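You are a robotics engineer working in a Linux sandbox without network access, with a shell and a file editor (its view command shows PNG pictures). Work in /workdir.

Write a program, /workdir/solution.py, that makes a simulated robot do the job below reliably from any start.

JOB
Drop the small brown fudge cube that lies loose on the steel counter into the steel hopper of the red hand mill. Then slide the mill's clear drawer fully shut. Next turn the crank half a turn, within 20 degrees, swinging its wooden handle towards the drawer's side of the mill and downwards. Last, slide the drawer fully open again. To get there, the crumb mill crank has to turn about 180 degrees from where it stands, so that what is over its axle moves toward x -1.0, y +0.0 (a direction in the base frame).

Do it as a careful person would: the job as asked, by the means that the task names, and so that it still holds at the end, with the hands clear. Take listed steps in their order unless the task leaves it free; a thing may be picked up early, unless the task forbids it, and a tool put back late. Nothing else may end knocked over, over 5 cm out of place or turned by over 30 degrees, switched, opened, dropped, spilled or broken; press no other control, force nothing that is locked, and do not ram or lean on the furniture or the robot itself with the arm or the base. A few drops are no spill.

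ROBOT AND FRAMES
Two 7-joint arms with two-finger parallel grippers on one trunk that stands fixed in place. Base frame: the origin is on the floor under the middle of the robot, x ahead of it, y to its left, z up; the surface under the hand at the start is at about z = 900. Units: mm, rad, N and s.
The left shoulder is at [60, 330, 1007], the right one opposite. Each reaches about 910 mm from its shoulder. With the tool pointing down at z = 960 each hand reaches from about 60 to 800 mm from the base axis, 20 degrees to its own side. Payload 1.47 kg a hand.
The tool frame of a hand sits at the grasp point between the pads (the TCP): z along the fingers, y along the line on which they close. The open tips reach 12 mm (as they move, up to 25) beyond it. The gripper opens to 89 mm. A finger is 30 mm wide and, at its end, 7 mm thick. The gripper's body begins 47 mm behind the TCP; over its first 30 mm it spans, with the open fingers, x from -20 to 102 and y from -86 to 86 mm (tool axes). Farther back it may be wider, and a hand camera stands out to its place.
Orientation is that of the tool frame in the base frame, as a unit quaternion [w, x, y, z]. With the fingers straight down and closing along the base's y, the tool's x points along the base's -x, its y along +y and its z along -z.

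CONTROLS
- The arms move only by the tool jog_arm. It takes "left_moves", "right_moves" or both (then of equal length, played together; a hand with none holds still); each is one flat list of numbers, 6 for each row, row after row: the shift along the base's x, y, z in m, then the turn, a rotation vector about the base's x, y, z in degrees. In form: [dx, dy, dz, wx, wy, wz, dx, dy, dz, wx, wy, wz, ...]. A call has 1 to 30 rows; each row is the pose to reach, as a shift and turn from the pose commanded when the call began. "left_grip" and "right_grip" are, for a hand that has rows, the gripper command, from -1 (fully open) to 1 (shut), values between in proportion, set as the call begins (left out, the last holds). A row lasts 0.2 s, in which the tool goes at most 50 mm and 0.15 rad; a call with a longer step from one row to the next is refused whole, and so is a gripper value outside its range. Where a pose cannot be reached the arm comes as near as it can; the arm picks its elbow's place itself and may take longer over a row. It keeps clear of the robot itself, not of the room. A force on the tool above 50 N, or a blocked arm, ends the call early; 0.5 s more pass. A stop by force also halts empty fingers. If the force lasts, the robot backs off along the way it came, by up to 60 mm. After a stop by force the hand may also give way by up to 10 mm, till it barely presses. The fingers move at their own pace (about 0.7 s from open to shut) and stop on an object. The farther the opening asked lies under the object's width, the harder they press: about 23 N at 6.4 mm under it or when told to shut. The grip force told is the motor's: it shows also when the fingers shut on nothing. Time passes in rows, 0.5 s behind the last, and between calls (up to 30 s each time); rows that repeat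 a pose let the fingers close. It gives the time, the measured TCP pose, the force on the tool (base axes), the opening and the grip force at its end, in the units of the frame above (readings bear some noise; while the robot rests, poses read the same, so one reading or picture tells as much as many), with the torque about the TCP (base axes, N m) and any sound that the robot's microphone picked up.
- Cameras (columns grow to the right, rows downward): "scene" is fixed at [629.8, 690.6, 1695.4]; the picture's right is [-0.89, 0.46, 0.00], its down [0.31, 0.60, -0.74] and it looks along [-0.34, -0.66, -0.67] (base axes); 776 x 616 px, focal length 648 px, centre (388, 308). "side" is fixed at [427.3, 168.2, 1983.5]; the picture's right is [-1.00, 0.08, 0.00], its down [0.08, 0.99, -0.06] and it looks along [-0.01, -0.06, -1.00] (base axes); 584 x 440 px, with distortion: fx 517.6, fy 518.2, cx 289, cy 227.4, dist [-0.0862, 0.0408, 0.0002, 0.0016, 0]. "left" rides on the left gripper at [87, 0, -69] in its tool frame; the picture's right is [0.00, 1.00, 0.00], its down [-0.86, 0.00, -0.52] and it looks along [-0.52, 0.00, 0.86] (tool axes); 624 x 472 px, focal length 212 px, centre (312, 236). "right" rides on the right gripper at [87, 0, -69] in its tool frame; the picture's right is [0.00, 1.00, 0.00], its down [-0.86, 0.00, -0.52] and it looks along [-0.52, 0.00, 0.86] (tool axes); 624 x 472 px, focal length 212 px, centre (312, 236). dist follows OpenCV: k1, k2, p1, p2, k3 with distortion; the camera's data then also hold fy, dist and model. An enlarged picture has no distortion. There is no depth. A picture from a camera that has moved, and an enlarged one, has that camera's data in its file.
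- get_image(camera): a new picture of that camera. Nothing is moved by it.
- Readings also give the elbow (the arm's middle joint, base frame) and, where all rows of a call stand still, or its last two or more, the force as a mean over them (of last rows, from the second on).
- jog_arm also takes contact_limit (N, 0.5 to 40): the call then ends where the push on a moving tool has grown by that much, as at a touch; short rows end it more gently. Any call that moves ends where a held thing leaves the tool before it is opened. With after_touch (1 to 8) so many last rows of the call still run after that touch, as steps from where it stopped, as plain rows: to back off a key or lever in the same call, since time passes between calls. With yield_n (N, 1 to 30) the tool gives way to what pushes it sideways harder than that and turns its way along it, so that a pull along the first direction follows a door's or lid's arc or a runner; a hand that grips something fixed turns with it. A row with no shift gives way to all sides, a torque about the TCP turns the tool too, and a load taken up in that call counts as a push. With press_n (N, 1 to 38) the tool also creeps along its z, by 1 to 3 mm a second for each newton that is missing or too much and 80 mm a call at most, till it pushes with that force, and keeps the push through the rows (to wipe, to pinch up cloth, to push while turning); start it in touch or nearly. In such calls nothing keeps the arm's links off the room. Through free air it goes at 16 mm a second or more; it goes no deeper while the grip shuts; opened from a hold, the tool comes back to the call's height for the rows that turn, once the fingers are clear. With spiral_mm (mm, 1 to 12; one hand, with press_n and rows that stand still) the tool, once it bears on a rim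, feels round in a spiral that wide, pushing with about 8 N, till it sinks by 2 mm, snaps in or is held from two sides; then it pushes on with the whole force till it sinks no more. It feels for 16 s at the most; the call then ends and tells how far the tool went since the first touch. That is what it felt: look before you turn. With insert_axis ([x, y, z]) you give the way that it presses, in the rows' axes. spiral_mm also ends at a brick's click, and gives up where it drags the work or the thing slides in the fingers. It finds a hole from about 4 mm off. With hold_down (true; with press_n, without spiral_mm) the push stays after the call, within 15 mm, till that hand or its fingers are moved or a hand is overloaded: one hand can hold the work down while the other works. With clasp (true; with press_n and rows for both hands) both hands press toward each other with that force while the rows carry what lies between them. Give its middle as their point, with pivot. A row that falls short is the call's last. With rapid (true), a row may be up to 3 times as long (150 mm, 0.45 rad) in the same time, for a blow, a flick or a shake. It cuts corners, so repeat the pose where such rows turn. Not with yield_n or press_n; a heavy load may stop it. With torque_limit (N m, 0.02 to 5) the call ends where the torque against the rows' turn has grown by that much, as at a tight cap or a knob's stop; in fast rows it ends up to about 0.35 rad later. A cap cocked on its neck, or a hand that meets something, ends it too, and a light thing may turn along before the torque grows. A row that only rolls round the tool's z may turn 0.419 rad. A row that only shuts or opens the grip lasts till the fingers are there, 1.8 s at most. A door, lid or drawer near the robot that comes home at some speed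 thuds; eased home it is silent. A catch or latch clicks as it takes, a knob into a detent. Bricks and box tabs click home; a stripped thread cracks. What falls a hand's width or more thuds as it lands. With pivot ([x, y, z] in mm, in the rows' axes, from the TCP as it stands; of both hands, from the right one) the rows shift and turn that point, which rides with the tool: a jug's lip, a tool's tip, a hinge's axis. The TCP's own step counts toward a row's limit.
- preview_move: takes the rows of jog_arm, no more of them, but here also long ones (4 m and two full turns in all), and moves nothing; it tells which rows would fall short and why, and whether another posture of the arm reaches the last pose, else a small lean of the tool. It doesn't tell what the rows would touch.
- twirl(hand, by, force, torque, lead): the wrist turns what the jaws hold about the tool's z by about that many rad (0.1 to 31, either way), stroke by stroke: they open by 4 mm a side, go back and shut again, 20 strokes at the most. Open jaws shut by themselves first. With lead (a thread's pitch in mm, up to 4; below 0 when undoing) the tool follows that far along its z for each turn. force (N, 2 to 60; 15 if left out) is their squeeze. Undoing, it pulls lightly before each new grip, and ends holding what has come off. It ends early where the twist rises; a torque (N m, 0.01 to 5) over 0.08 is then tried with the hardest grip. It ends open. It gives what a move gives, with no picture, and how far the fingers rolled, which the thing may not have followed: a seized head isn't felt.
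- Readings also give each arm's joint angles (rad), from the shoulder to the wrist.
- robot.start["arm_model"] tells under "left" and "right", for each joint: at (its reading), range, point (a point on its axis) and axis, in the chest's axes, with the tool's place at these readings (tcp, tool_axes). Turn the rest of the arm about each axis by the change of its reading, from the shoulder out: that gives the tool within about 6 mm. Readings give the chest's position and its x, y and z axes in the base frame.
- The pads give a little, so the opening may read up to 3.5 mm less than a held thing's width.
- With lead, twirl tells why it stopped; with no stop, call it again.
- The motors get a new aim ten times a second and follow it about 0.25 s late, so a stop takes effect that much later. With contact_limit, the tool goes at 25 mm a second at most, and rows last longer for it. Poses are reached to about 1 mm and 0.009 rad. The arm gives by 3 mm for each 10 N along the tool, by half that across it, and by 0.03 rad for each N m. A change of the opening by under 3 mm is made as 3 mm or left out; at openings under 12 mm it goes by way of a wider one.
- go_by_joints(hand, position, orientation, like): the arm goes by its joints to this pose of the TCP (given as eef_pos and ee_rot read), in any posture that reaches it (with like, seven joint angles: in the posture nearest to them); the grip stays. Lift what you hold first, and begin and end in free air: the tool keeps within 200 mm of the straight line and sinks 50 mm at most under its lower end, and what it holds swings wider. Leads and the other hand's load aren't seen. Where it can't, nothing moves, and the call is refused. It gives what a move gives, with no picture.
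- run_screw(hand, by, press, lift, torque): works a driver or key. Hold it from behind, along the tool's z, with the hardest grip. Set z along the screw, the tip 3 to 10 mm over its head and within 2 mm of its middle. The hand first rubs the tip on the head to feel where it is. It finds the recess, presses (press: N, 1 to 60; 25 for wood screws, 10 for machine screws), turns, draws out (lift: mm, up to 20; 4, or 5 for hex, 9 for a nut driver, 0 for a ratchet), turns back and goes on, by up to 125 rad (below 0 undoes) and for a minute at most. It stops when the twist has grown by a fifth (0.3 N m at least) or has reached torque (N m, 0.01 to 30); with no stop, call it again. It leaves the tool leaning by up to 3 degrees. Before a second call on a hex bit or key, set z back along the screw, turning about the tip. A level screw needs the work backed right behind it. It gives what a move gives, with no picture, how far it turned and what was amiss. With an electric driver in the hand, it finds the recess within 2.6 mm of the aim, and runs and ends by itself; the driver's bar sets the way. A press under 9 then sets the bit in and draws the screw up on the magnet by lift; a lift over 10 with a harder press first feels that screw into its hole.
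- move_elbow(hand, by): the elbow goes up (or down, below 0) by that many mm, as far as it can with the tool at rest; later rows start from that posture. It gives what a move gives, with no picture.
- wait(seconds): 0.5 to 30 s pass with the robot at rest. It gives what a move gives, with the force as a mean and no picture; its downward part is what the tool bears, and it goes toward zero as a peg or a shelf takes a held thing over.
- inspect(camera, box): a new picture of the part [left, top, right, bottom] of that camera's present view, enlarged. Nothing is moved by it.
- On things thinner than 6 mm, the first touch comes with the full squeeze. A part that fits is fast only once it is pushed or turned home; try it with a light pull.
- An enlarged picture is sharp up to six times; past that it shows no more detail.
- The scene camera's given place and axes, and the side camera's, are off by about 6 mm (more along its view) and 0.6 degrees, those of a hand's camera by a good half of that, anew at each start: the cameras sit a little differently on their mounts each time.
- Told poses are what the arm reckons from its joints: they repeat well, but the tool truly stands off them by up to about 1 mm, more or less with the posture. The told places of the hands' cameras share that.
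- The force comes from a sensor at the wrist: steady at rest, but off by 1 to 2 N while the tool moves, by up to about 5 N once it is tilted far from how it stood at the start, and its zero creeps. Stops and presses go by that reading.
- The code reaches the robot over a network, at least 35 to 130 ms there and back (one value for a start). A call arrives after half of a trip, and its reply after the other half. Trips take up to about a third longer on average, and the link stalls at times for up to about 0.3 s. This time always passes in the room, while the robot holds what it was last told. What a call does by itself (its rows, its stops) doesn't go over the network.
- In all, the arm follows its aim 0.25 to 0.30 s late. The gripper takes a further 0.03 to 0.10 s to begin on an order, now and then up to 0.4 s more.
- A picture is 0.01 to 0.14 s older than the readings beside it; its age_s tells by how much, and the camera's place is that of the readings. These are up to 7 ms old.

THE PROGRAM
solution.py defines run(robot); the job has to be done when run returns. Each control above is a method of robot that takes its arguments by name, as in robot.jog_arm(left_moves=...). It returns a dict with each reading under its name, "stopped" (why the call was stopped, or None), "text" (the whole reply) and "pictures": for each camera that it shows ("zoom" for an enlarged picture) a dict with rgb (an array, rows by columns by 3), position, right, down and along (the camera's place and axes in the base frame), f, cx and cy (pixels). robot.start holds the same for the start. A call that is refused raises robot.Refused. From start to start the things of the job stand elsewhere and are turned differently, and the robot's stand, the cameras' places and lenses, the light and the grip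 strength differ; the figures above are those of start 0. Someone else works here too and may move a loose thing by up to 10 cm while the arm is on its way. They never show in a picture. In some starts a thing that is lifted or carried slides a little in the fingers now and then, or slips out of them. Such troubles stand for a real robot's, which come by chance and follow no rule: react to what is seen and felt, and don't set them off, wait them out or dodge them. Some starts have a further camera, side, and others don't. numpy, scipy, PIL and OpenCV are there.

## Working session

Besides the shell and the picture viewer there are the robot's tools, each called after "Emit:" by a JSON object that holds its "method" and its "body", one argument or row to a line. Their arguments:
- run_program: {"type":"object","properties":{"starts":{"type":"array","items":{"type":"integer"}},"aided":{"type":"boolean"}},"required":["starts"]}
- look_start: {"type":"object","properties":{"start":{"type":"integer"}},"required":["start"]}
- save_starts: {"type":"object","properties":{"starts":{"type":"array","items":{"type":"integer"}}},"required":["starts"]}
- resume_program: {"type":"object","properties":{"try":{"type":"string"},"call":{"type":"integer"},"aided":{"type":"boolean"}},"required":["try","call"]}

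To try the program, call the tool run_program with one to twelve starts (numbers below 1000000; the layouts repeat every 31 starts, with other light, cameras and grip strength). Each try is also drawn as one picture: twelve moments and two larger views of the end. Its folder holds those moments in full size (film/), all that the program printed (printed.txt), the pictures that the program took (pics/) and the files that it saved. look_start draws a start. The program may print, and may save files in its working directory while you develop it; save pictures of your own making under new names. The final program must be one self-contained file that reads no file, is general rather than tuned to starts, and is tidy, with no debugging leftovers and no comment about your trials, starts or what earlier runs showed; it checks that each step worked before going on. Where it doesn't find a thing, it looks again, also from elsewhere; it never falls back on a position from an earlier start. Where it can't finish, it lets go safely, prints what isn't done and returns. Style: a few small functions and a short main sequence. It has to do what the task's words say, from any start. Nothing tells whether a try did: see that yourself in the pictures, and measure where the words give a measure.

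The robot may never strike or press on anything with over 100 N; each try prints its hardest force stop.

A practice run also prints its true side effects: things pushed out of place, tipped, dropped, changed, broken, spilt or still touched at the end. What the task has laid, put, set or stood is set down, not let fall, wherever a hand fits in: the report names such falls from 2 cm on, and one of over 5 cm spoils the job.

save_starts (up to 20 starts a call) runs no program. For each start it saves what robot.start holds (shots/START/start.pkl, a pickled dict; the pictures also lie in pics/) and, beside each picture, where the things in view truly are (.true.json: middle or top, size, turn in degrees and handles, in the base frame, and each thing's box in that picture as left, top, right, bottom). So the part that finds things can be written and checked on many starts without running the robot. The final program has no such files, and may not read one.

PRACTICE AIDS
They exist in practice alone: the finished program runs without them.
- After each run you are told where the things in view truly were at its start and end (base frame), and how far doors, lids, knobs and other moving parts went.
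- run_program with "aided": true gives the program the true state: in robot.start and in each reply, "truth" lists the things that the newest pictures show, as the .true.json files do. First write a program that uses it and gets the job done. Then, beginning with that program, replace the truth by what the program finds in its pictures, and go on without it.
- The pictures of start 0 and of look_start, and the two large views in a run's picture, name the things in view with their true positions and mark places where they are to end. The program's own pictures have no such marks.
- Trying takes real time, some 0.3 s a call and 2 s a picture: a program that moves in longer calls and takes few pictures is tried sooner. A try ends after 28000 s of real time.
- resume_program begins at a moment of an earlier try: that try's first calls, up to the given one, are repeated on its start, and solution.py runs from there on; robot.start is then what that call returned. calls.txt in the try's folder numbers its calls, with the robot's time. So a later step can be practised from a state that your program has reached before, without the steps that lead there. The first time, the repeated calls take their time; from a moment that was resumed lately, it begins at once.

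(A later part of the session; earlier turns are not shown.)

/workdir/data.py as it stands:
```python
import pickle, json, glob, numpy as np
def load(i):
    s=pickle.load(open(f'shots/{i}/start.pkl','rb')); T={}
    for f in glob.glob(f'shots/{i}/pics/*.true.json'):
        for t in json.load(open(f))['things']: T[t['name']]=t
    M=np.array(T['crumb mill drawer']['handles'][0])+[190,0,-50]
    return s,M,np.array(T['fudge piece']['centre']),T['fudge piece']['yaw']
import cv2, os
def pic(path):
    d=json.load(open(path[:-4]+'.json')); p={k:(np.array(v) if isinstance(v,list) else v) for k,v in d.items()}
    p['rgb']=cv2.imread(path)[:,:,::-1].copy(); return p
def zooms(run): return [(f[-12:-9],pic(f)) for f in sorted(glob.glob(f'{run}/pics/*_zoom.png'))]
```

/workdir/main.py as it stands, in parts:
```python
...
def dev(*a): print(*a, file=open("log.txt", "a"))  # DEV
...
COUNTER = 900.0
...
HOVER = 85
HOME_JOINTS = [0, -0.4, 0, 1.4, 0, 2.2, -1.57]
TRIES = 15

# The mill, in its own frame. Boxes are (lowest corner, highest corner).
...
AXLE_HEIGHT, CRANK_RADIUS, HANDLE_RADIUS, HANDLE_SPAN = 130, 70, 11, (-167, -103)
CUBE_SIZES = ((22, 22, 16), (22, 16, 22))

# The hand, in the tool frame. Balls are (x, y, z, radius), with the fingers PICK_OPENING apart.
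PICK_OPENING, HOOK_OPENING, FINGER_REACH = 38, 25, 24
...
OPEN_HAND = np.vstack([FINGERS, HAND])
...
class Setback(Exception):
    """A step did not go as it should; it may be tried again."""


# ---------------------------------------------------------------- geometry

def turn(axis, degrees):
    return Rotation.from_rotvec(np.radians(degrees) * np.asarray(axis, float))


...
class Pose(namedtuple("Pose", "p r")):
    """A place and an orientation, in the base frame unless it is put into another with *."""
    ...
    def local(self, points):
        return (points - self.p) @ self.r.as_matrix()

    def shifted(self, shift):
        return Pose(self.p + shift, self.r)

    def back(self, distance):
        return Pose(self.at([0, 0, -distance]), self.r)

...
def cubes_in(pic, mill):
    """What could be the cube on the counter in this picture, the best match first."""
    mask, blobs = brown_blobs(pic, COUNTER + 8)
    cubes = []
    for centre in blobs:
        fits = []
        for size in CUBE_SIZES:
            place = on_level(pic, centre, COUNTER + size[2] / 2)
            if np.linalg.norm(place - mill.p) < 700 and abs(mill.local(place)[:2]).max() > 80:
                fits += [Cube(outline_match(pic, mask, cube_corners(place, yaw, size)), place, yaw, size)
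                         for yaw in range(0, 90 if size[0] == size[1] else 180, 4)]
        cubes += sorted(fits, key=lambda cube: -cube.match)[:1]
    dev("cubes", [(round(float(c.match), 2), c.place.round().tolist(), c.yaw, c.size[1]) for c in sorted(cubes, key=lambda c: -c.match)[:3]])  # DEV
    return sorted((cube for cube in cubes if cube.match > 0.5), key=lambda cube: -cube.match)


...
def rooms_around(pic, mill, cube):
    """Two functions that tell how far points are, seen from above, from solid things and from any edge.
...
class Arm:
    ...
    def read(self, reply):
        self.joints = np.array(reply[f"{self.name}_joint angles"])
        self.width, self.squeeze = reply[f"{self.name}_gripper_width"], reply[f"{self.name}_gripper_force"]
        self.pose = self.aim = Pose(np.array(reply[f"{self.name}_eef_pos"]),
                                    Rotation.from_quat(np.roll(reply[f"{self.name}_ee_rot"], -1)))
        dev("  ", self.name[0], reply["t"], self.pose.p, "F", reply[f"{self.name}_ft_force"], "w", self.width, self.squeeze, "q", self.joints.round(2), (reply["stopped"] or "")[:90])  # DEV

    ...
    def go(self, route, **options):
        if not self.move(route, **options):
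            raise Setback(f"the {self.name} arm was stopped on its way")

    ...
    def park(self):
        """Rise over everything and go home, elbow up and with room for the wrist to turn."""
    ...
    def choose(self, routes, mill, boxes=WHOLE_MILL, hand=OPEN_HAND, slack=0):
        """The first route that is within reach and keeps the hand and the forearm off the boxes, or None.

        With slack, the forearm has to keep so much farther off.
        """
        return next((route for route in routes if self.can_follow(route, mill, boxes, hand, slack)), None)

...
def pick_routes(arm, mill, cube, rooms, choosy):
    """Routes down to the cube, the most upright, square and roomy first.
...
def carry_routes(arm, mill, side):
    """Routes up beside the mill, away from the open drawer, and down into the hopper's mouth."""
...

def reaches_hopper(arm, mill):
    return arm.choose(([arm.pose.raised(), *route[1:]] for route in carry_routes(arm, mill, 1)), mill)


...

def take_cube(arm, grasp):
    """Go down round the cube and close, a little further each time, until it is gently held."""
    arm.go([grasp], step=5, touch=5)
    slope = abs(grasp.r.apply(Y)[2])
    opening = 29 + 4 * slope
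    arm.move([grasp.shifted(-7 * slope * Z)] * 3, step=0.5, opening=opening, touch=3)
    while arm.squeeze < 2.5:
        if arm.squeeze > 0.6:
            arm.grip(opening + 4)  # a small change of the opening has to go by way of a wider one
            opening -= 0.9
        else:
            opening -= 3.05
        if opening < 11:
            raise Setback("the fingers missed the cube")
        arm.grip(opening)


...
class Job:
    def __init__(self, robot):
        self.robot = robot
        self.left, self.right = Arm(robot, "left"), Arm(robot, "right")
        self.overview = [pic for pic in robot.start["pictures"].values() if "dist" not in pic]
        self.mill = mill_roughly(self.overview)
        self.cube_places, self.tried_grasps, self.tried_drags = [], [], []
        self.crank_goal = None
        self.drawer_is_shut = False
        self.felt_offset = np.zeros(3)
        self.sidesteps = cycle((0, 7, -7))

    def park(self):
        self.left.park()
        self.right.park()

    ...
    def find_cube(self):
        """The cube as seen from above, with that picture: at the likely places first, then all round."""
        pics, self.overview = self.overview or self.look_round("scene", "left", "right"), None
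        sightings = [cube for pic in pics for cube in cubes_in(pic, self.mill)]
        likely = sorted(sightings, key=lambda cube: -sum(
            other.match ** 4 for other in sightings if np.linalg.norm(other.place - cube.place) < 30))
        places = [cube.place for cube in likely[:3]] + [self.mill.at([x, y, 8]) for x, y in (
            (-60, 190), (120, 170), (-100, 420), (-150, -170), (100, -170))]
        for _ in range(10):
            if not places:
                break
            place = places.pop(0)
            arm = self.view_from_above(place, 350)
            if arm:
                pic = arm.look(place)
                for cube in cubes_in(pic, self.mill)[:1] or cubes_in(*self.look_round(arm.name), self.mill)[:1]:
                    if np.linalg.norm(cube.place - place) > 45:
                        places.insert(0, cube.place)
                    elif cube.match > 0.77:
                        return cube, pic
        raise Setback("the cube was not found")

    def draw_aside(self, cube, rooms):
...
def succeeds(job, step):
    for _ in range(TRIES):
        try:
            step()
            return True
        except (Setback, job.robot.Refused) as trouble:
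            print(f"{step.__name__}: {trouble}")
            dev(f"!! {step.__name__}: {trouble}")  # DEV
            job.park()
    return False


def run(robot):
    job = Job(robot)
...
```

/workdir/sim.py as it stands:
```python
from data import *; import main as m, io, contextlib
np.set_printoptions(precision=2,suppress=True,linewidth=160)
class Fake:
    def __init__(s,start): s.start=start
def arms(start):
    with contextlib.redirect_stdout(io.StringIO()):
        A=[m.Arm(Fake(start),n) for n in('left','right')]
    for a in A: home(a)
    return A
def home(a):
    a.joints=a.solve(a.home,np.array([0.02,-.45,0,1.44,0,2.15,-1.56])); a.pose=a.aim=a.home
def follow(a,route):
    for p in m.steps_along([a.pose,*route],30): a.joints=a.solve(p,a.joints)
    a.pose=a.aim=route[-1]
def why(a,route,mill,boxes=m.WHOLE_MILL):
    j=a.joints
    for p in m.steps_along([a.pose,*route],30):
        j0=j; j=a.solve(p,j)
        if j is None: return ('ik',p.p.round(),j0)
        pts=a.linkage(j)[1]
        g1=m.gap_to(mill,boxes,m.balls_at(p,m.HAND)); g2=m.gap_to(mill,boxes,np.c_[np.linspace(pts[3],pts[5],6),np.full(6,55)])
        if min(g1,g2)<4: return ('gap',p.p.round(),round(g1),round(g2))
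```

Emit:
{"method": "run_program", "body": {
  "starts": [4040,4043,4044,4049,4050,4051,4052,4053,4059,4060]
}}

```text
start 4040: the program ran to its end; ended at 139 s after 59 calls; force stops 0; side effects: none; picture: runs/049_start4040/film.png
truly, at the start (base frame, mm): fudge piece middle [495.0, 504.0, 908.0], turned 117.0 degrees; crumb mill hopper top [580.0, 120.0, 1065.0], turned -90.0 degrees; crumb mill drawer middle [476.0, 120.0, 939.0], slid to 90.0 (shut 0.0, open 90.0); crumb mill crank middle [580.0, 106.0, 1036.0], turned to 0.0 degrees (shut 0.0, open 360.0)
truly, at the end (base frame, mm): fudge piece middle [593.0, 112.0, 1070.0], turned 132.0 degrees; crumb mill hopper top [580.0, 120.0, 1065.0], turned -90.0 degrees; crumb mill drawer middle [476.0, 120.0, 939.0], slid to 90.0 (shut 0.0, open 90.0); crumb mill crank middle [580.0, 106.0, 1024.0], turned to 180.7 degrees (shut 0.0, open 360.0); juice beaker middle [478.0, -250.0, 937.0], turned 180.0 degrees; citrus press lever middle [715.0, -440.0, 1280.0], turned to 80.0 degrees (shut 80.0, open 0.0); induction plate heat dial middle [539.0, 440.0, 937.0], turned to 210.0 degrees (shut 210.0, open 0.0)
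truly, parts that move: crumb mill drawer slides from 0 (shut) to 90 (open) mm: 90 at the start, -0 to 90 on the way, 90 at the end; crumb mill crank turns from 0 (shut) to 360 (open) degrees: 0 at the start, 0 to 180.7 on the way, 180.7 at the end; induction plate heat dial turns from 210 (shut) to 0 (open) degrees: 210 at the start, 210 to 210 on the way, 210 at the end; citrus press lever turns from 80 (shut) to 0 (open) degrees: 80 at the start, 80 to 80 on the way, 80 at the end; whisk drawer slides from 0 (shut) to 595 (open) mm: 0 at the start, 0 to 0 on the way, 0 at the end
Done.

start 4043: the program ran to its end; ended at 137 s after 62 calls; force stops 0; side effects: none; picture: runs/049_start4043/film.png
truly, at the start (base frame, mm): fudge piece middle [351.0, 164.0, 908.0], turned -172.0 degrees; crumb mill hopper top [530.0, 70.0, 1065.0], turned -90.0 degrees; crumb mill drawer middle [426.0, 70.0, 939.0], slid to 90.0 (shut 0.0, open 90.0); crumb mill crank middle [530.0, 56.0, 1036.0], turned to 0.0 degrees (shut 0.0, open 360.0); crumb mill middle [530.0, 70.0, 1017.0], turned -90.0 degrees
truly, at the end (base frame, mm): fudge piece middle [516.0, 84.0, 1070.0], turned 180.0 degrees; crumb mill hopper top [530.0, 70.0, 1065.0], turned -90.0 degrees; crumb mill drawer middle [427.0, 70.0, 939.0], slid to 89.8 (shut 0.0, open 90.0); crumb mill crank middle [530.0, 56.0, 1024.0], turned to 176.5 degrees (shut 0.0, open 360.0); juice beaker middle [428.0, -300.0, 937.0], turned 180.0 degrees; citrus press lever middle [665.0, -490.0, 1280.0], turned to 80.0 degrees (shut 80.0, open 0.0); induction plate heat dial middle [489.0, 390.0, 937.0], turned to 210.0 degrees (shut 210.0, open 0.0)
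truly, parts that move: crumb mill drawer slides from 0 (shut) to 90 (open) mm: 90 at the start, -0 to 90 on the way, 89.8 at the end; crumb mill crank turns from 0 (shut) to 360 (open) degrees: 0 at the start, 0 to 176.5 on the way, 176.5 at the end; induction plate heat dial turns from 210 (shut) to 0 (open) degrees: 210 at the start, 210 to 210 on the way, 210 at the end; citrus press lever turns from 80 (shut) to 0 (open) degrees: 80 at the start, 80 to 80 on the way, 80 at the end; sugar cupboard door turns from 0 (shut) to 110 (open) degrees: 0 at the start, 0 to 0 on the way, 0 at the end; whisk drawer slides from 0 (shut) to 595 (open) mm: 0 at the start, 0 to 0 on the way, 0 at the end
Done.

start 4044: the program ran to its end; ended at 620 s after 510 calls; force stops 0; side effects: none; picture: runs/049_start4044/film.png
truly, at the start (base frame, mm): fudge piece middle [503.0, 228.0, 908.0], turned -107.0 degrees; crumb mill hopper top [530.0, 20.0, 1065.0], turned -90.0 degrees; crumb mill drawer middle [426.0, 20.0, 939.0], slid to 90.0 (shut 0.0, open 90.0); crumb mill crank middle [530.0, 6.0, 1036.0], turned to 0.0 degrees (shut 0.0, open 360.0); crumb mill middle [530.0, 20.0, 1017.0], turned -90.0 degrees
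truly, at the end (base frame, mm): fudge piece middle [883.0, 124.0, 920.0], turned 163.0 degrees; crumb mill hopper top [530.0, 20.0, 1065.0], turned -90.0 degrees; crumb mill drawer middle [426.0, 20.0, 939.0], slid to 90.0 (shut 0.0, open 90.0); crumb mill crank middle [530.0, 6.0, 1036.0], turned to 0.0 degrees (shut 0.0, open 360.0); juice beaker middle [428.0, -350.0, 937.0], turned 180.0 degrees; induction plate heat dial middle [489.0, 340.0, 937.0], turned to 210.0 degrees (shut 210.0, open 0.0); citrus press lever middle [665.0, -540.0, 1280.0], turned to 80.0 degrees (shut 80.0, open 0.0)
truly, parts that move: crumb mill drawer slides from 0 (shut) to 90 (open) mm: 90 at the start, 90 to 90 on the way, 90 at the end; crumb mill crank turns from 0 (shut) to 360 (open) degrees: 0 at the start, 0 to 0 on the way, 0 at the end; induction plate heat dial turns from 210 (shut) to 0 (open) degrees: 210 at the start, 210 to 210 on the way, 210 at the end; citrus press lever turns from 80 (shut) to 0 (open) degrees: 80 at the start, 80 to 80 on the way, 80 at the end
feed_hopper: the cube slipped from the fingers
feed_hopper: the cube was not found
feed_hopper: the cube was not found
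feed_hopper: the cube was not found
feed_hopper: the cube was not found
feed_hopper: the cube was not found
feed_hopper: the cube was not found
feed_hopper: the cube was not found
feed_hopper: the cube was not found
feed_hopper: the cube was not found
feed_hopper: the cube was not found
feed_hopper: the cube was not found
feed_hopper: the cube was not found
feed_hopper: the cube was not found
feed_hopper: the cube was not found
Not done: feed_hopper, shut_drawer, turn_crank, open_drawer

start 4049: the program ran to its end; ended at 166 s after 82 calls; force stops 0; side effects: none; picture: runs/049_start4049/film.png
truly, at the start (base frame, mm): fudge piece middle [483.0, 152.0, 908.0], turned -60.0 degrees; crumb mill hopper top [580.0, 20.0, 1065.0], turned -90.0 degrees; crumb mill drawer middle [476.0, 20.0, 939.0], slid to 90.0 (shut 0.0, open 90.0); crumb mill crank middle [580.0, 6.0, 1036.0], turned to 0.0 degrees (shut 0.0, open 360.0); crumb mill middle [580.0, 20.0, 1017.0], turned -90.0 degrees
truly, at the end (base frame, mm): fudge piece middle [557.0, 44.0, 1069.0], turned 0.0 degrees; crumb mill hopper top [580.0, 20.0, 1065.0], turned -90.0 degrees; crumb mill drawer middle [476.0, 20.0, 939.0], slid to 90.0 (shut 0.0, open 90.0); crumb mill crank middle [580.0, 6.0, 1024.0], turned to 180.0 degrees (shut 0.0, open 360.0); juice beaker middle [478.0, -350.0, 937.0], turned 180.0 degrees; induction plate heat dial middle [539.0, 340.0, 937.0], turned to 210.0 degrees (shut 210.0, open 0.0)
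truly, parts that move: crumb mill drawer slides from 0 (shut) to 90 (open) mm: 90 at the start, -0 to 90 on the way, 90 at the end; crumb mill crank turns from 0 (shut) to 360 (open) degrees: 0 at the start, 0 to 180 on the way, 180 at the end; induction plate heat dial turns from 210 (shut) to 0 (open) degrees: 210 at the start, 210 to 210 on the way, 210 at the end; sugar cupboard door turns from 0 (shut) to 110 (open) degrees: 0 at the start, 0 to 0 on the way, 0 at the end; citrus press lever turns from 80 (shut) to 0 (open) degrees: 80 at the start, 80 to 80 on the way, 80 at the end; whisk drawer slides from 0 (shut) to 595 (open) mm: 0 at the start, 0 to 0 on the way, 0 at the end
feed_hopper: the fingers missed the cube
Done.

start 4050: the program ran to its end; ended at 516 s after 424 calls; force stops 0; side effects: fudge piece on the floor; citrus press was pushed out of place; picture: runs/049_start4050/film.png
truly, at the start (base frame, mm): fudge piece middle [465.0, 174.0, 908.0], turned -134.0 degrees; crumb mill hopper top [580.0, 70.0, 1065.0], turned -90.0 degrees; crumb mill drawer middle [476.0, 70.0, 939.0], slid to 90.0 (shut 0.0, open 90.0); crumb mill crank middle [580.0, 56.0, 1036.0], turned to 0.0 degrees (shut 0.0, open 360.0)
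truly, at the end (base frame, mm): fudge piece middle [730.0, 570.0, 11.0], turned -147.0 degrees; crumb mill hopper top [580.0, 70.0, 1065.0], turned -90.0 degrees; crumb mill drawer middle [476.0, 70.0, 939.0], slid to 90.0 (shut 0.0, open 90.0); crumb mill crank middle [580.0, 56.0, 1036.0], turned to 0.0 degrees (shut 0.0, open 360.0); juice beaker middle [478.0, -300.0, 937.0], turned 180.0 degrees; induction plate heat dial middle [539.0, 390.0, 937.0], turned to 210.0 degrees (shut 210.0, open 0.0)
truly, parts that move: crumb mill drawer slides from 0 (shut) to 90 (open) mm: 90 at the start, 90 to 90 on the way, 90 at the end; crumb mill crank turns from 0 (shut) to 360 (open) degrees: 0 at the start, 0 to 0 on the way, 0 at the end; induction plate heat dial turns from 210 (shut) to 0 (open) degrees: 210 at the start, 210 to 210 on the way, 210 at the end; citrus press lever turns from 80 (shut) to 0 (open) degrees: 80 at the start, 80 to 80 on the way, 80 at the end; sugar cupboard door turns from 0 (shut) to 110 (open) degrees: 0 at the start, 0 to 0 on the way, 0 at the end
feed_hopper: the cube slipped from the fingers
feed_hopper: the cube was not found
feed_hopper: the cube was not found
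feed_hopper: the cube was not found
feed_hopper: the cube was not found
feed_hopper: the cube was not found
feed_hopper: the cube was not found
feed_hopper: the cube was not found
feed_hopper: the cube was not found
feed_hopper: the cube was not found
feed_hopper: the cube was not found
feed_hopper: the cube was not found
feed_hopper: the cube was not found
feed_hopper: the cube was not found
feed_hopper: the cube was not found
Not done: feed_hopper, shut_drawer, turn_crank, open_drawer

start 4051: the program ran to its end; ended at 167 s after 75 calls; force stops 0; side effects: none; picture: runs/049_start4051/film.png
truly, at the start (base frame, mm): fudge piece middle [460.0, 318.0, 908.0], turned 93.0 degrees; crumb mill hopper top [530.0, 20.0, 1065.0], turned -90.0 degrees; crumb mill drawer middle [426.0, 20.0, 939.0], slid to 90.0 (shut 0.0, open 90.0); crumb mill crank middle [530.0, 6.0, 1036.0], turned to 0.0 degrees (shut 0.0, open 360.0); crumb mill middle [530.0, 20.0, 1017.0], turned -90.0 degrees
truly, at the end (base frame, mm): fudge piece middle [528.0, 1.0, 1072.0], turned -122.0 degrees; crumb mill hopper top [530.0, 20.0, 1065.0], turned -90.0 degrees; crumb mill drawer middle [426.0, 20.0, 939.0], slid to 89.9 (shut 0.0, open 90.0); crumb mill crank middle [531.0, 6.0, 1024.0], turned to 186.6 degrees (shut 0.0, open 360.0); juice beaker middle [428.0, -350.0, 937.0], turned 180.0 degrees; induction plate heat dial middle [489.0, 340.0, 937.0], turned to 210.0 degrees (shut 210.0, open 0.0); citrus press lever middle [665.0, -540.0, 1280.0], turned to 80.0 degrees (shut 80.0, open 0.0)
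truly, parts that move: crumb mill drawer slides from 0 (shut) to 90 (open) mm: 90 at the start, -0 to 90 on the way, 89.9 at the end; crumb mill crank turns from 0 (shut) to 360 (open) degrees: 0 at the start, 0 to 186.6 on the way, 186.6 at the end; induction plate heat dial turns from 210 (shut) to 0 (open) degrees: 210 at the start, 210 to 210 on the way, 210 at the end; citrus press lever turns from 80 (shut) to 0 (open) degrees: 80 at the start, 80 to 80 on the way, 80 at the end; sugar cupboard door turns from 0 (shut) to 110 (open) degrees: 0 at the start, 0 to 0 on the way, 0 at the end; whisk drawer slides from 0 (shut) to 595 (open) mm: 0 at the start, 0 to 0 on the way, 0 at the end
feed_hopper: the cube could not be taken where it lay, and was drawn aside
Done.

start 4052: the program ran to its end; ended at 254 s after 124 calls; force stops 0; side effects: none; picture: runs/049_start4052/film.png
truly, at the start (base frame, mm): fudge piece middle [689.0, 152.0, 908.0], turned -129.0 degrees; crumb mill hopper top [580.0, 120.0, 1065.0], turned -90.0 degrees; crumb mill drawer middle [476.0, 120.0, 939.0], slid to 90.0 (shut 0.0, open 90.0); crumb mill crank middle [580.0, 107.0, 1036.0], turned to 0.0 degrees (shut 0.0, open 360.0)
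truly, at the end (base frame, mm): fudge piece middle [561.0, 123.0, 1070.0], turned -133.0 degrees; crumb mill hopper top [580.0, 120.0, 1065.0], turned -90.0 degrees; crumb mill drawer middle [476.0, 120.0, 939.0], slid to 90.0 (shut 0.0, open 90.0); crumb mill crank middle [579.0, 107.0, 1024.0], turned to 175.0 degrees (shut 0.0, open 360.0); juice beaker middle [478.0, -250.0, 937.0], turned -180.0 degrees; citrus press lever middle [715.0, -440.0, 1280.0], turned to 80.0 degrees (shut 80.0, open 0.0); induction plate heat dial middle [539.0, 440.0, 937.0], turned to 210.0 degrees (shut 210.0, open 0.0)
truly, parts that move: crumb mill drawer slides from 0 (shut) to 90 (open) mm: 90 at the start, -0 to 90 on the way, 90 at the end; crumb mill crank turns from 0 (shut) to 360 (open) degrees: 0 at the start, 0 to 175 on the way, 175 at the end; induction plate heat dial turns from 210 (shut) to 0 (open) degrees: 210 at the start, 210 to 210 on the way, 210 at the end; citrus press lever turns from 80 (shut) to 0 (open) degrees: 80 at the start, 80 to 80 on the way, 80 at the end; whisk drawer slides from 0 (shut) to 595 (open) mm: 0 at the start, 0 to 0 on the way, 0 at the end
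feed_hopper: the cube could not be taken where it lay, and was drawn aside
feed_hopper: there is no way down to the cube
feed_hopper: there is no way down to the cube
feed_hopper: the cube could not be taken where it lay, and was drawn aside
Done.

start 4053: the program ran to its end; ended at 133 s after 59 calls; force stops 0; side effects: none; picture: runs/049_start4053/film.png
truly, at the start (base frame, mm): fudge piece middle [355.0, 119.0, 908.0], turned 24.0 degrees; crumb mill hopper top [480.0, 20.0, 1065.0], turned -90.0 degrees; crumb mill drawer middle [376.0, 20.0, 939.0], slid to 90.0 (shut 0.0, open 90.0); crumb mill crank middle [480.0, 6.0, 1036.0], turned to 0.0 degrees (shut 0.0, open 360.0); crumb mill middle [480.0, 20.0, 1017.0], turned -90.0 degrees
truly, at the end (base frame, mm): fudge piece middle [466.0, 39.0, 1070.0], turned 0.0 degrees; crumb mill hopper top [480.0, 20.0, 1065.0], turned -90.0 degrees; crumb mill drawer middle [376.0, 20.0, 939.0], slid to 90.0 (shut 0.0, open 90.0); crumb mill crank middle [480.0, 6.0, 1024.0], turned to 179.8 degrees (shut 0.0, open 360.0); juice beaker middle [378.0, -350.0, 937.0], turned 180.0 degrees; citrus press lever middle [615.0, -540.0, 1280.0], turned to 80.0 degrees (shut 80.0, open 0.0); induction plate heat dial middle [439.0, 340.0, 937.0], turned to 210.0 degrees (shut 210.0, open 0.0)
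truly, parts that move: crumb mill drawer slides from 0 (shut) to 90 (open) mm: 90 at the start, -0 to 90 on the way, 90 at the end; crumb mill crank turns from 0 (shut) to 360 (open) degrees: 0 at the start, 0 to 179.8 on the way, 179.8 at the end; induction plate heat dial turns from 210 (shut) to 0 (open) degrees: 210 at the start, 210 to 210 on the way, 210 at the end; citrus press lever turns from 80 (shut) to 0 (open) degrees: 80 at the start, 80 to 80 on the way, 80 at the end; sugar cupboard door turns from 0 (shut) to 110 (open) degrees: 0 at the start, 0 to 0 on the way, 0 at the end; whisk drawer slides from 0 (shut) to 595 (open) mm: 0 at the start, 0 to 0 on the way, 0 at the end
Done.

start 4059: the program ran to its end; ended at 139 s after 59 calls; force stops 0; side effects: none; picture: runs/049_start4059/film.png
truly, at the start (base frame, mm): fudge piece middle [348.0, 185.0, 908.0], turned 102.0 degrees; crumb mill hopper top [480.0, 20.0, 1065.0], turned -90.0 degrees; crumb mill drawer middle [376.0, 20.0, 939.0], slid to 90.0 (shut 0.0, open 90.0); crumb mill crank middle [480.0, 6.0, 1036.0], turned to 0.0 degrees (shut 0.0, open 360.0); crumb mill middle [480.0, 20.0, 1017.0], turned -90.0 degrees
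truly, at the end (base frame, mm): fudge piece middle [467.0, 25.0, 1070.0], turned 90.0 degrees; crumb mill hopper top [480.0, 20.0, 1065.0], turned -90.0 degrees; crumb mill drawer middle [376.0, 20.0, 939.0], slid to 90.0 (shut 0.0, open 90.0); crumb mill crank middle [480.0, 6.0, 1024.0], turned to 183.4 degrees (shut 0.0, open 360.0); juice beaker middle [378.0, -350.0, 937.0], turned 180.0 degrees; citrus press lever middle [615.0, -540.0, 1280.0], turned to 80.0 degrees (shut 80.0, open 0.0); induction plate heat dial middle [439.0, 340.0, 937.0], turned to 210.0 degrees (shut 210.0, open 0.0)
truly, parts that move: crumb mill drawer slides from 0 (shut) to 90 (open) mm: 90 at the start, -0 to 90 on the way, 90 at the end; crumb mill crank turns from 0 (shut) to 360 (open) degrees: 0 at the start, 0 to 183.4 on the way, 183.4 at the end; induction plate heat dial turns from 210 (shut) to 0 (open) degrees: 210 at the start, 210 to 210 on the way, 210 at the end; citrus press lever turns from 80 (shut) to 0 (open) degrees: 80 at the start, 80 to 80 on the way, 80 at the end; sugar cupboard door turns from 0 (shut) to 110 (open) degrees: 0 at the start, 0 to 0 on the way, 0 at the end; whisk drawer slides from 0 (shut) to 595 (open) mm: 0 at the start, 0 to 0 on the way, 0 at the end
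Done.

start 4060: the program ran to its end; ended at 169 s after 75 calls; force stops 0; side effects: none; picture: runs/049_start4060/film.png
truly, at the start (base frame, mm): fudge piece middle [406.0, 145.0, 908.0], turned 107.0 degrees; crumb mill hopper top [580.0, 70.0, 1065.0], turned -90.0 degrees; crumb mill drawer middle [476.0, 70.0, 939.0], slid to 90.0 (shut 0.0, open 90.0); crumb mill crank middle [580.0, 56.0, 1036.0], turned to 0.0 degrees (shut 0.0, open 360.0)
truly, at the end (base frame, mm): fudge piece middle [566.0, 91.0, 1070.0], turned 90.0 degrees; crumb mill hopper top [580.0, 70.0, 1065.0], turned -90.0 degrees; crumb mill drawer middle [477.0, 70.0, 939.0], slid to 89.8 (shut 0.0, open 90.0); crumb mill crank middle [581.0, 56.0, 1024.0], turned to 185.8 degrees (shut 0.0, open 360.0); juice beaker middle [478.0, -300.0, 937.0], turned 180.0 degrees; induction plate heat dial middle [539.0, 390.0, 937.0], turned to 210.0 degrees (shut 210.0, open 0.0); citrus press lever middle [715.0, -490.0, 1280.0], turned to 80.0 degrees (shut 80.0, open 0.0)
truly, parts that move: crumb mill drawer slides from 0 (shut) to 90 (open) mm: 90 at the start, -0 to 90 on the way, 89.8 at the end; crumb mill crank turns from 0 (shut) to 360 (open) degrees: 0 at the start, 0 to 185.8 on the way, 185.8 at the end; induction plate heat dial turns from 210 (shut) to 0 (open) degrees: 210 at the start, 210 to 210 on the way, 210 at the end; citrus press lever turns from 80 (shut) to 0 (open) degrees: 80 at the start, 80 to 80 on the way, 80 at the end; sugar cupboard door turns from 0 (shut) to 110 (open) degrees: 0 at the start, 0 to 0 on the way, 0 at the end; whisk drawer slides from 0 (shut) to 595 (open) mm: 0 at the start, 0 to 0 on the way, 0 at the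 end
feed_hopper: the cube could not be taken where it lay, and was drawn aside
Done.
```

```bash
cd /workdir && sed -n 1,30p runs/049_start4050/calls.txt | cut -c1-260; echo; sed -n 8,24p runs/049_start4044/calls.txt | cut -c1-260
```

```text
1 2.2 s go_by_joints
2 3.9 s go_by_joints
3 6.7 s jog_arm
4 6.7 s inspect
5 8.1 s jog_arm
6 9.9 s go_by_joints
7 12.1 s jog_arm
8 12.1 s inspect
9 15.9 s jog_arm
10 16.0 s inspect
11 20.8 s jog_arm
12 22.2 s jog_arm
13 23.4 s jog_arm
14 24.6 s jog_arm
15 25.8 s jog_arm
16 30.5 s jog_arm
17 32.1 s go_by_joints
18 34.9 s jog_arm
19 35.0 s inspect
20 36.1 s jog_arm
21 37.8 s go_by_joints
22 41.3 s jog_arm
23 41.4 s inspect
24 41.5 s get_image
25 41.6 s get_image
26 41.6 s get_image
27 44.5 s go_by_joints
28 47.5 s jog_arm
29 47.6 s inspect
30 47.7 s get_image

8 11.7 s inspect
9 16.9 s jog_arm
10 16.9 s inspect
11 22.0 s jog_arm
12 23.4 s jog_arm
13 24.6 s jog_arm
14 26.0 s jog_arm
15 27.4 s jog_arm
16 28.6 s jog_arm
17 29.8 s jog_arm
18 33.5 s jog_arm
19 35.8 s go_by_joints
20 38.4 s jog_arm
21 38.5 s inspect
22 39.6 s jog_arm
23 41.4 s go_by_joints
24 44.0 s jog_arm
```

View /workdir/runs/049_start4050/film.png

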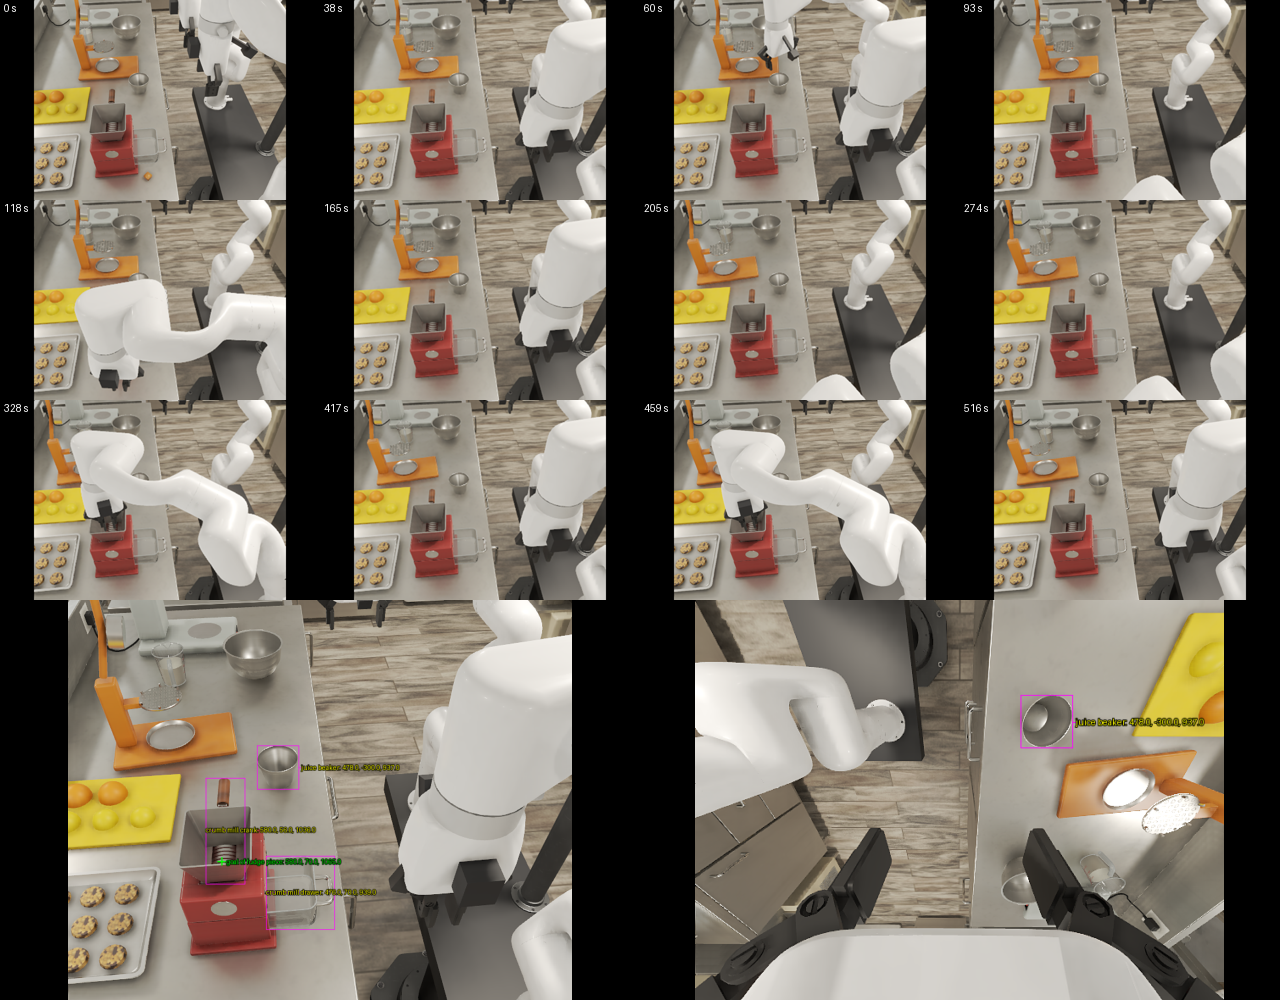

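```bash
cd /workdir && python - <<'E'
import json,glob
calls={int(l.split()[0]):l.split()[1] for l in open('runs/049_start4050/calls.txt')}
seen=set()
for f in sorted(glob.glob('runs/049_start4050/pics/*_zoom.json')):
    d=json.load(open(f)); n=int(f.split('/')[-1][:3]); k=tuple(round(v/25) for v in d['position'])
    if k not in seen: print(n,calls.get(n-1),[round(v) for v in d['position']],[round(v,2) for v in d['along']])
    seen.add(k)
E
cat > solution.py <<'E'
def run(robot):
    s = robot.start
    print({k: s[k] for k in s if k.startswith("left_") and "joint" not in k}, s.get("stopped"))
E
```

```text
5 6.7 [299, 112, 1200] [0.43, -0.52, -0.74]
10 15.9 [453, 146, 1257] [0.19, 0.48, -0.85]
12 20.8 [466, 171, 1106] [0.01, 0.02, -1.0]
29 47.5 [588, 46, 1260] [-0.12, 0.51, -0.85]
36 55.9 [517, 236, 1260] [0.08, 0.51, -0.86]
39 57.5 [667, 219, 1257] [0.29, 0.48, -0.83]
44 62.5 [490, 466, 1260] [-0.19, 0.48, -0.86]
49 68.7 [418, -77, 1259] [0.28, -0.44, -0.85]
52 74.0 [661, -85, 1270] [0.04, -0.41, -0.91]
69 93.1 [502, -430, 1262] [-0.15, -0.49, -0.86]
166 207.2 [587, 46, 1260] [-0.12, 0.5, -0.86]
172 214.0 [500, -429, 1264] [-0.14, -0.49, -0.86]
175 218.6 [731, -382, 1257] [0.36, -0.56, -0.75]
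```

Emit:
{"method": "resume_program", "body": {
  "try": "049_start4050",
  "call": 15
}}

```text
start 4050: the program ran to its end; ended at 26 s after 0 calls; force stops 0; side effects: fudge piece is still touched; picture: runs/050_start4050/film.png
truly, at the start (base frame, mm): fudge piece middle [465.0, 174.0, 908.0], turned -134.0 degrees; crumb mill hopper top [580.0, 70.0, 1065.0], turned -90.0 degrees; crumb mill drawer middle [476.0, 70.0, 939.0], slid to 90.0 (shut 0.0, open 90.0); crumb mill crank middle [580.0, 56.0, 1036.0], turned to 0.0 degrees (shut 0.0, open 360.0)
truly, at the end (base frame, mm): fudge piece middle [467.0, 175.0, 908.0], turned -120.0 degrees; crumb mill hopper top [580.0, 70.0, 1065.0], turned -90.0 degrees; crumb mill drawer middle [476.0, 70.0, 939.0], slid to 90.0 (shut 0.0, open 90.0); crumb mill crank middle [580.0, 56.0, 1036.0], turned to 0.0 degrees (shut 0.0, open 360.0); crumb mill middle [580.0, 70.0, 1017.0], turned -90.0 degrees; induction plate heat dial middle [539.0, 390.0, 937.0], turned to 210.0 degrees (shut 210.0, open 0.0); cookie middle [801.0, 150.0, 909.0], turned 180.0 degrees; cookie middle [801.0, 82.0, 909.0], turned 180.0 degrees; cookie middle [801.0, 14.0, 909.0], turned 180.0 degrees; induction plate middle [715.0, 470.0, 932.0], turned -90.0 degrees; cookie middle [869.0, 150.0, 909.0], turned 180.0 degrees; juice beaker middle [478.0, -300.0, 937.0], turned 180.0 degrees; cookie middle [869.0, 82.0, 909.0], turned 180.0 degrees; cookie middle [869.0, 14.0, 909.0], turned 180.0 degrees; sugar cupboard door middle [377.0, 259.0, 512.0], turned to 0.0 degrees (shut 0.0, open 110.0); citrus press lever middle [715.0, -490.0, 1280.0], turned to 80.0 degrees (shut 80.0, open 0.0)
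truly, parts that move: crumb mill drawer slides from 0 (shut) to 90 (open) mm: 90 at the start, 90 to 90 on the way, 90 at the end; crumb mill crank turns from 0 (shut) to 360 (open) degrees: 0 at the start, 0 to 0 on the way, 0 at the end; induction plate heat dial turns from 210 (shut) to 0 (open) degrees: 210 at the start, 210 to 210 on the way, 210 at the end; citrus press lever turns from 80 (shut) to 0 (open) degrees: 80 at the start, 80 to 80 on the way, 80 at the end; sugar cupboard door turns from 0 (shut) to 110 (open) degrees: 0 at the start, 0 to 0 on the way, 0 at the end
{'left_eef_pos': [465.2, 170.6, 930.6], 'left_ee_rot': [-0.222, -0.481, 0.838, -0.13], 'left_ft_force': [-0.3, -0.6, 0.2], 'left_mean force': [-0.35, -0.46, 0.12], 'left_wrist_torque': [0.08, -0.06, 0.01], 'left_gripper_width': 21.6, 'left_gripper_force': 3.8, 'left_elbow': [129.8, 321.0, 1295.8]} None
```

Emit:
{"method": "resume_program", "body": {
  "try": "049_start4050",
  "call": 16
}}

```text
start 4050: the program ran to its end; ended at 30 s after 0 calls; force stops 0; side effects: fudge piece is still touched; picture: runs/051_start4050/film.png
truly, at the start (base frame, mm): fudge piece middle [465.0, 174.0, 908.0], turned -134.0 degrees; crumb mill hopper top [580.0, 70.0, 1065.0], turned -90.0 degrees; crumb mill drawer middle [476.0, 70.0, 939.0], slid to 90.0 (shut 0.0, open 90.0); crumb mill crank middle [580.0, 56.0, 1036.0], turned to 0.0 degrees (shut 0.0, open 360.0)
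truly, at the end (base frame, mm): fudge piece middle [584.0, 85.0, 1173.0], turned -138.0 degrees; crumb mill hopper top [580.0, 70.0, 1065.0], turned -90.0 degrees; crumb mill drawer middle [476.0, 70.0, 939.0], slid to 90.0 (shut 0.0, open 90.0); crumb mill crank middle [580.0, 56.0, 1036.0], turned to 0.0 degrees (shut 0.0, open 360.0); crumb mill middle [580.0, 70.0, 1017.0], turned -90.0 degrees; cookie middle [801.0, 82.0, 909.0], turned 180.0 degrees; cookie middle [801.0, 14.0, 909.0], turned 180.0 degrees; cookie middle [801.0, 150.0, 909.0], turned 180.0 degrees; juice beaker middle [478.0, -300.0, 937.0], turned 180.0 degrees; cookie middle [869.0, 82.0, 909.0], turned 180.0 degrees; cookie middle [869.0, 14.0, 909.0], turned 180.0 degrees; cookie middle [869.0, 150.0, 909.0], turned 180.0 degrees; cookie pan middle [900.0, 80.0, 911.0], turned 180.0 degrees; lemon half middle [800.0, -190.0, 928.0], turned 180.0 degrees; citrus press lever middle [715.0, -490.0, 1280.0], turned to 80.0 degrees (shut 80.0, open 0.0)
truly, parts that move: crumb mill drawer slides from 0 (shut) to 90 (open) mm: 90 at the start, 90 to 90 on the way, 90 at the end; crumb mill crank turns from 0 (shut) to 360 (open) degrees: 0 at the start, 0 to 0 on the way, 0 at the end; sugar cupboard door turns from 0 (shut) to 110 (open) degrees: 0 at the start, 0 to 0 on the way, 0 at the end; citrus press lever turns from 80 (shut) to 0 (open) degrees: 80 at the start, 80 to 80 on the way, 80 at the end
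{'left_eef_pos': [567.7, 77.0, 1188.1], 'left_ee_rot': [0.097, -0.285, 0.949, -0.088], 'left_ft_force': [0.3, -0.4, 0.2], 'left_wrist_torque': [0.07, 0.05, 0.02], 'left_gripper_width': 21.6, 'left_gripper_force': 3.8, 'left_elbow': [151.9, 291.9, 1287.0]} None
```

```bash
cd /workdir && cp main_v27.py main.py && python - <<'E'
s=open('main.py').read()
def rep(a,b,n=1):
    global s
    assert s.count(a)==n,(a,s.count(a))
    s=s.replace(a,b)
rep('''TRIES = 15
''','''TRIES, SEARCHES = 15, 3
''')
rep('''CUBE_SIZES = ((22, 22, 16), (22, 16, 22))
''','''CUBE_SIZES = ((22, 22, 16), (22, 16, 22))
WORK_AREA = ((-260, -260), (300, 600))  # the arms keep over this; tall things stand beyond it
''')
rep('''    """A step did not go as it should; it may be tried again."""

''','''    """A step did not go as it should; it may be tried again."""


class DeadEnd(Setback):
    """Trying again would not help."""

''')
rep('''            if np.linalg.norm(place - mill.p) < 700 and abs(mill.local(place)[:2]).max() > 80:
''','''            spot = mill.local(place)[:2]
            if (spot == np.clip(spot, *WORK_AREA)).all() and abs(spot).max() > 80:
''')
rep('''def reaches_hopper(arm, mill):''','''def way_up(arm, mill, beside, above):
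    """Where there is room, stay low until next to the mill, so that a cube that slips does not fall far."""
    low = Pose(np.r_[beside.p[:2], COUNTER + 120], beside.r)
    near = beside.shifted(0.3 * (above.p - beside.p))
    return arm.choose([[low, near, above]], mill, hand=OPEN_HAND + [0, 0, 0, 9], slack=11) or [beside, above]


def reaches_hopper(arm, mill):''')
rep('''        take_cube(arm, grasp)
        try:
            arm.go([grasp.back(HOVER), beside, above], step=25)
''','''        way = way_up(arm, self.mill, beside, above)
        dev("way", len(way))  # DEV
        take_cube(arm, grasp)
        try:
            arm.go([grasp.back(HOVER), *way], step=25)
''')
rep('''        self.crank_goal = None
''','''        self.vain_searches = 0
        self.crank_goal = None
''')
rep('''                        return cube, pic
        raise Setback("the cube was not found")
''','''                        self.vain_searches = 0
                        return cube, pic
        self.vain_searches += 1
        raise (Setback if self.vain_searches < SEARCHES else DeadEnd)("the cube was not found")
''')
rep('''            job.park()
    return False
''','''            job.park()
            if isinstance(trouble, DeadEnd):
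                break
    return False
''')
open('main.py','w').write(s)
E
cp main.py solution.py; cp main.py main_v28.py; awk 'length>118 && !/# DEV/' main.py
cat > t36.py <<'E'
from sim import *; import sys
from multiprocessing import Pool
m.dev=lambda *a:None
S=load(0)[0]
def one(d):
    st=int(d.split('start')[1]); _,M,F,yaw=load(st%31); mill=m.Pose(M,m.turn(m.Z,0))
    for f in sorted(glob.glob(d+'/pics/*_zoom.png'))[:6]:
        P=pic(f)
        if abs(P['position'][2]-1258)>25: continue
        cs=[c for c in m.cubes_in(P,mill)[:1] if c.match>.77]
        if not cs or np.linalg.norm((P['position']-cs[0].place)[:2])>130: continue
        c=cs[0]; rooms=m.rooms_around(P,mill,c); A=sorted(arms(S),key=lambda a:np.linalg.norm(c.place-a.points[0]))
        for a in A:
            if not m.reaches_hopper(a,mill): continue
            r=a.choose(m.pick_routes(a,mill,c,rooms,True),mill,slack=11)
            if r: break
        if not r: return f'L{st%31} none'
        follow(a,r[:-1]); cr=a.choose(m.carry_routes(a,mill,1),mill)
        if not cr: return f'L{st%31} no carry'
        w=m.way_up(a,mill,*cr[:2])
        return f'L{st%31} {(c.place-M).round()[:2]} way{len(w)} {[(p.p-M).round().astype(int).tolist() for p in w]} X{cr[0].r.apply(m.X).round(1)}'
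if __name__=='__main__':
    ds=[d for k in ('047','048','049') for d in sorted(glob.glob(f'runs/{k}_*'))]
    with Pool(2) as p: print(*p.map(one,ds),sep='\n')
E
timeout 570 python t36.py
```

```text
L11 [164. 172.] way2 [[-13, 168, 288], [-13, 8, 288]] X[ 0.4 -0.9  0.2]
L12 [  3. 140.] way3 [[-13, 168, 120], [-13, 120, 288], [-13, 8, 288]] X[1.  0.  0.2]
L15 [-123.  115.] way3 [[-14, 166, 120], [-14, 118, 288], [-14, 6, 288]] X[0.8 0.6 0.1]
L16 [ 41. 224.] way2 [[-13, 168, 288], [-13, 8, 288]] X[ 0.5 -0.9  0.2]
L17 [ 99. 147.] way2 [[0, 160, 290], [0, 0, 290]] X[ 0.5 -0.9 -0. ]
L18 [ 13. 156.] way3 [[-13, 168, 120], [-13, 120, 288], [-13, 8, 288]] X[ 1.  -0.   0.2]
L24 [-193.  137.] way2 [[0, 160, 290], [0, 0, 290]] X[ 1.  0. -0.]
L25 [140. 156.] way2 [[0, 160, 290], [0, 0, 290]] X[-0.5 -0.9 -0. ]
L26 [ 91. 205.] way2 [[0, 160, 290], [0, 0, 290]] X[ 0.5 -0.9 -0. ]
L27 [-97. 356.] way3 [[-14, 167, 120], [-14, 119, 288], [-14, 7, 288]] X[-0.8 -0.6 -0.1]
L28 [-99. 239.] way3 [[0, 160, 120], [0, 112, 290], [0, 0, 290]] X[ 1.  0. -0.]
L0 [-166.  243.] way3 [[0, 160, 120], [0, 112, 290], [0, 0, 290]] X[ 0.9 -0.4 -0. ]
L1 [-191.  186.] way3 [[-13, 168, 120], [-13, 120, 288], [-13, 8, 288]] X[ 0.8 -0.5  0.3]
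L2 [ 32. 148.] way3 [[-11, 171, 120], [-11, 123, 288], [-11, 11, 288]] X[ 0.7 -0.7  0.3]
L3 [-151.  104.] way3 [[0, 160, 120], [0, 112, 290], [0, 0, 290]] X[ 0.5  0.9 -0. ]
L4 [-88. 337.] way2 [[-14, 166, 288], [-14, 6, 288]] X[ 0.6 -0.8  0.2]
L5 [147. 162.] way3 [[-14, 166, 120], [-14, 118, 288], [-14, 6, 288]] X[ 0.9 -0.4  0.3]
L6 [-186.  387.] way3 [[-14, 166, 120], [-14, 118, 288], [-14, 6, 288]] X[-0.8 -0.6 -0.1]
L7 [  5. 130.] way3 [[-112, 147, 120], [-85, 102, 286], [-22, -3, 286]] X[0.9 0.1 0.4]
L8 [-140.  156.] way3 [[-14, 166, 120], [-14, 118, 288], [-14, 6, 288]] X[1.  0.2 0.2]
L9 [-117.   95.] way2 [[0, 160, 290], [0, 0, 290]] X[ 0.5 -0.9 -0. ]
L10 [-88. 388.] way3 [[-14, 166, 120], [-14, 118, 288], [-14, 6, 288]] X[0.8 0.6 0.1]
L13 [-174.   94.] way2 [[0, 160, 290], [0, 0, 290]] X[ 0.5 -0.9 -0. ]
L14 [-31. 207.] way2 [[-13, 168, 288], [-13, 8, 288]] X[ 0.4 -0.9  0.2]
L19 [-104.  127.] way3 [[-13, 168, 120], [-13, 120, 288], [-13, 8, 288]] X[1.  0.  0.2]
L20 [-116.   98.] way3 [[-14, 167, 120], [-14, 119, 288], [-14, 7, 288]] X[0.8 0.6 0.1]
L21 none
L22 none
L23 [-124.  103.] way2 [[0, 160, 290], [0, 0, 290]] X[ 0.4 -0.9 -0. ]
L29 [-134.  165.] way3 [[0, 160, 120], [0, 112, 290], [0, 0, 290]] X[ 0.9  0.4 -0. ]
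L30 none
```

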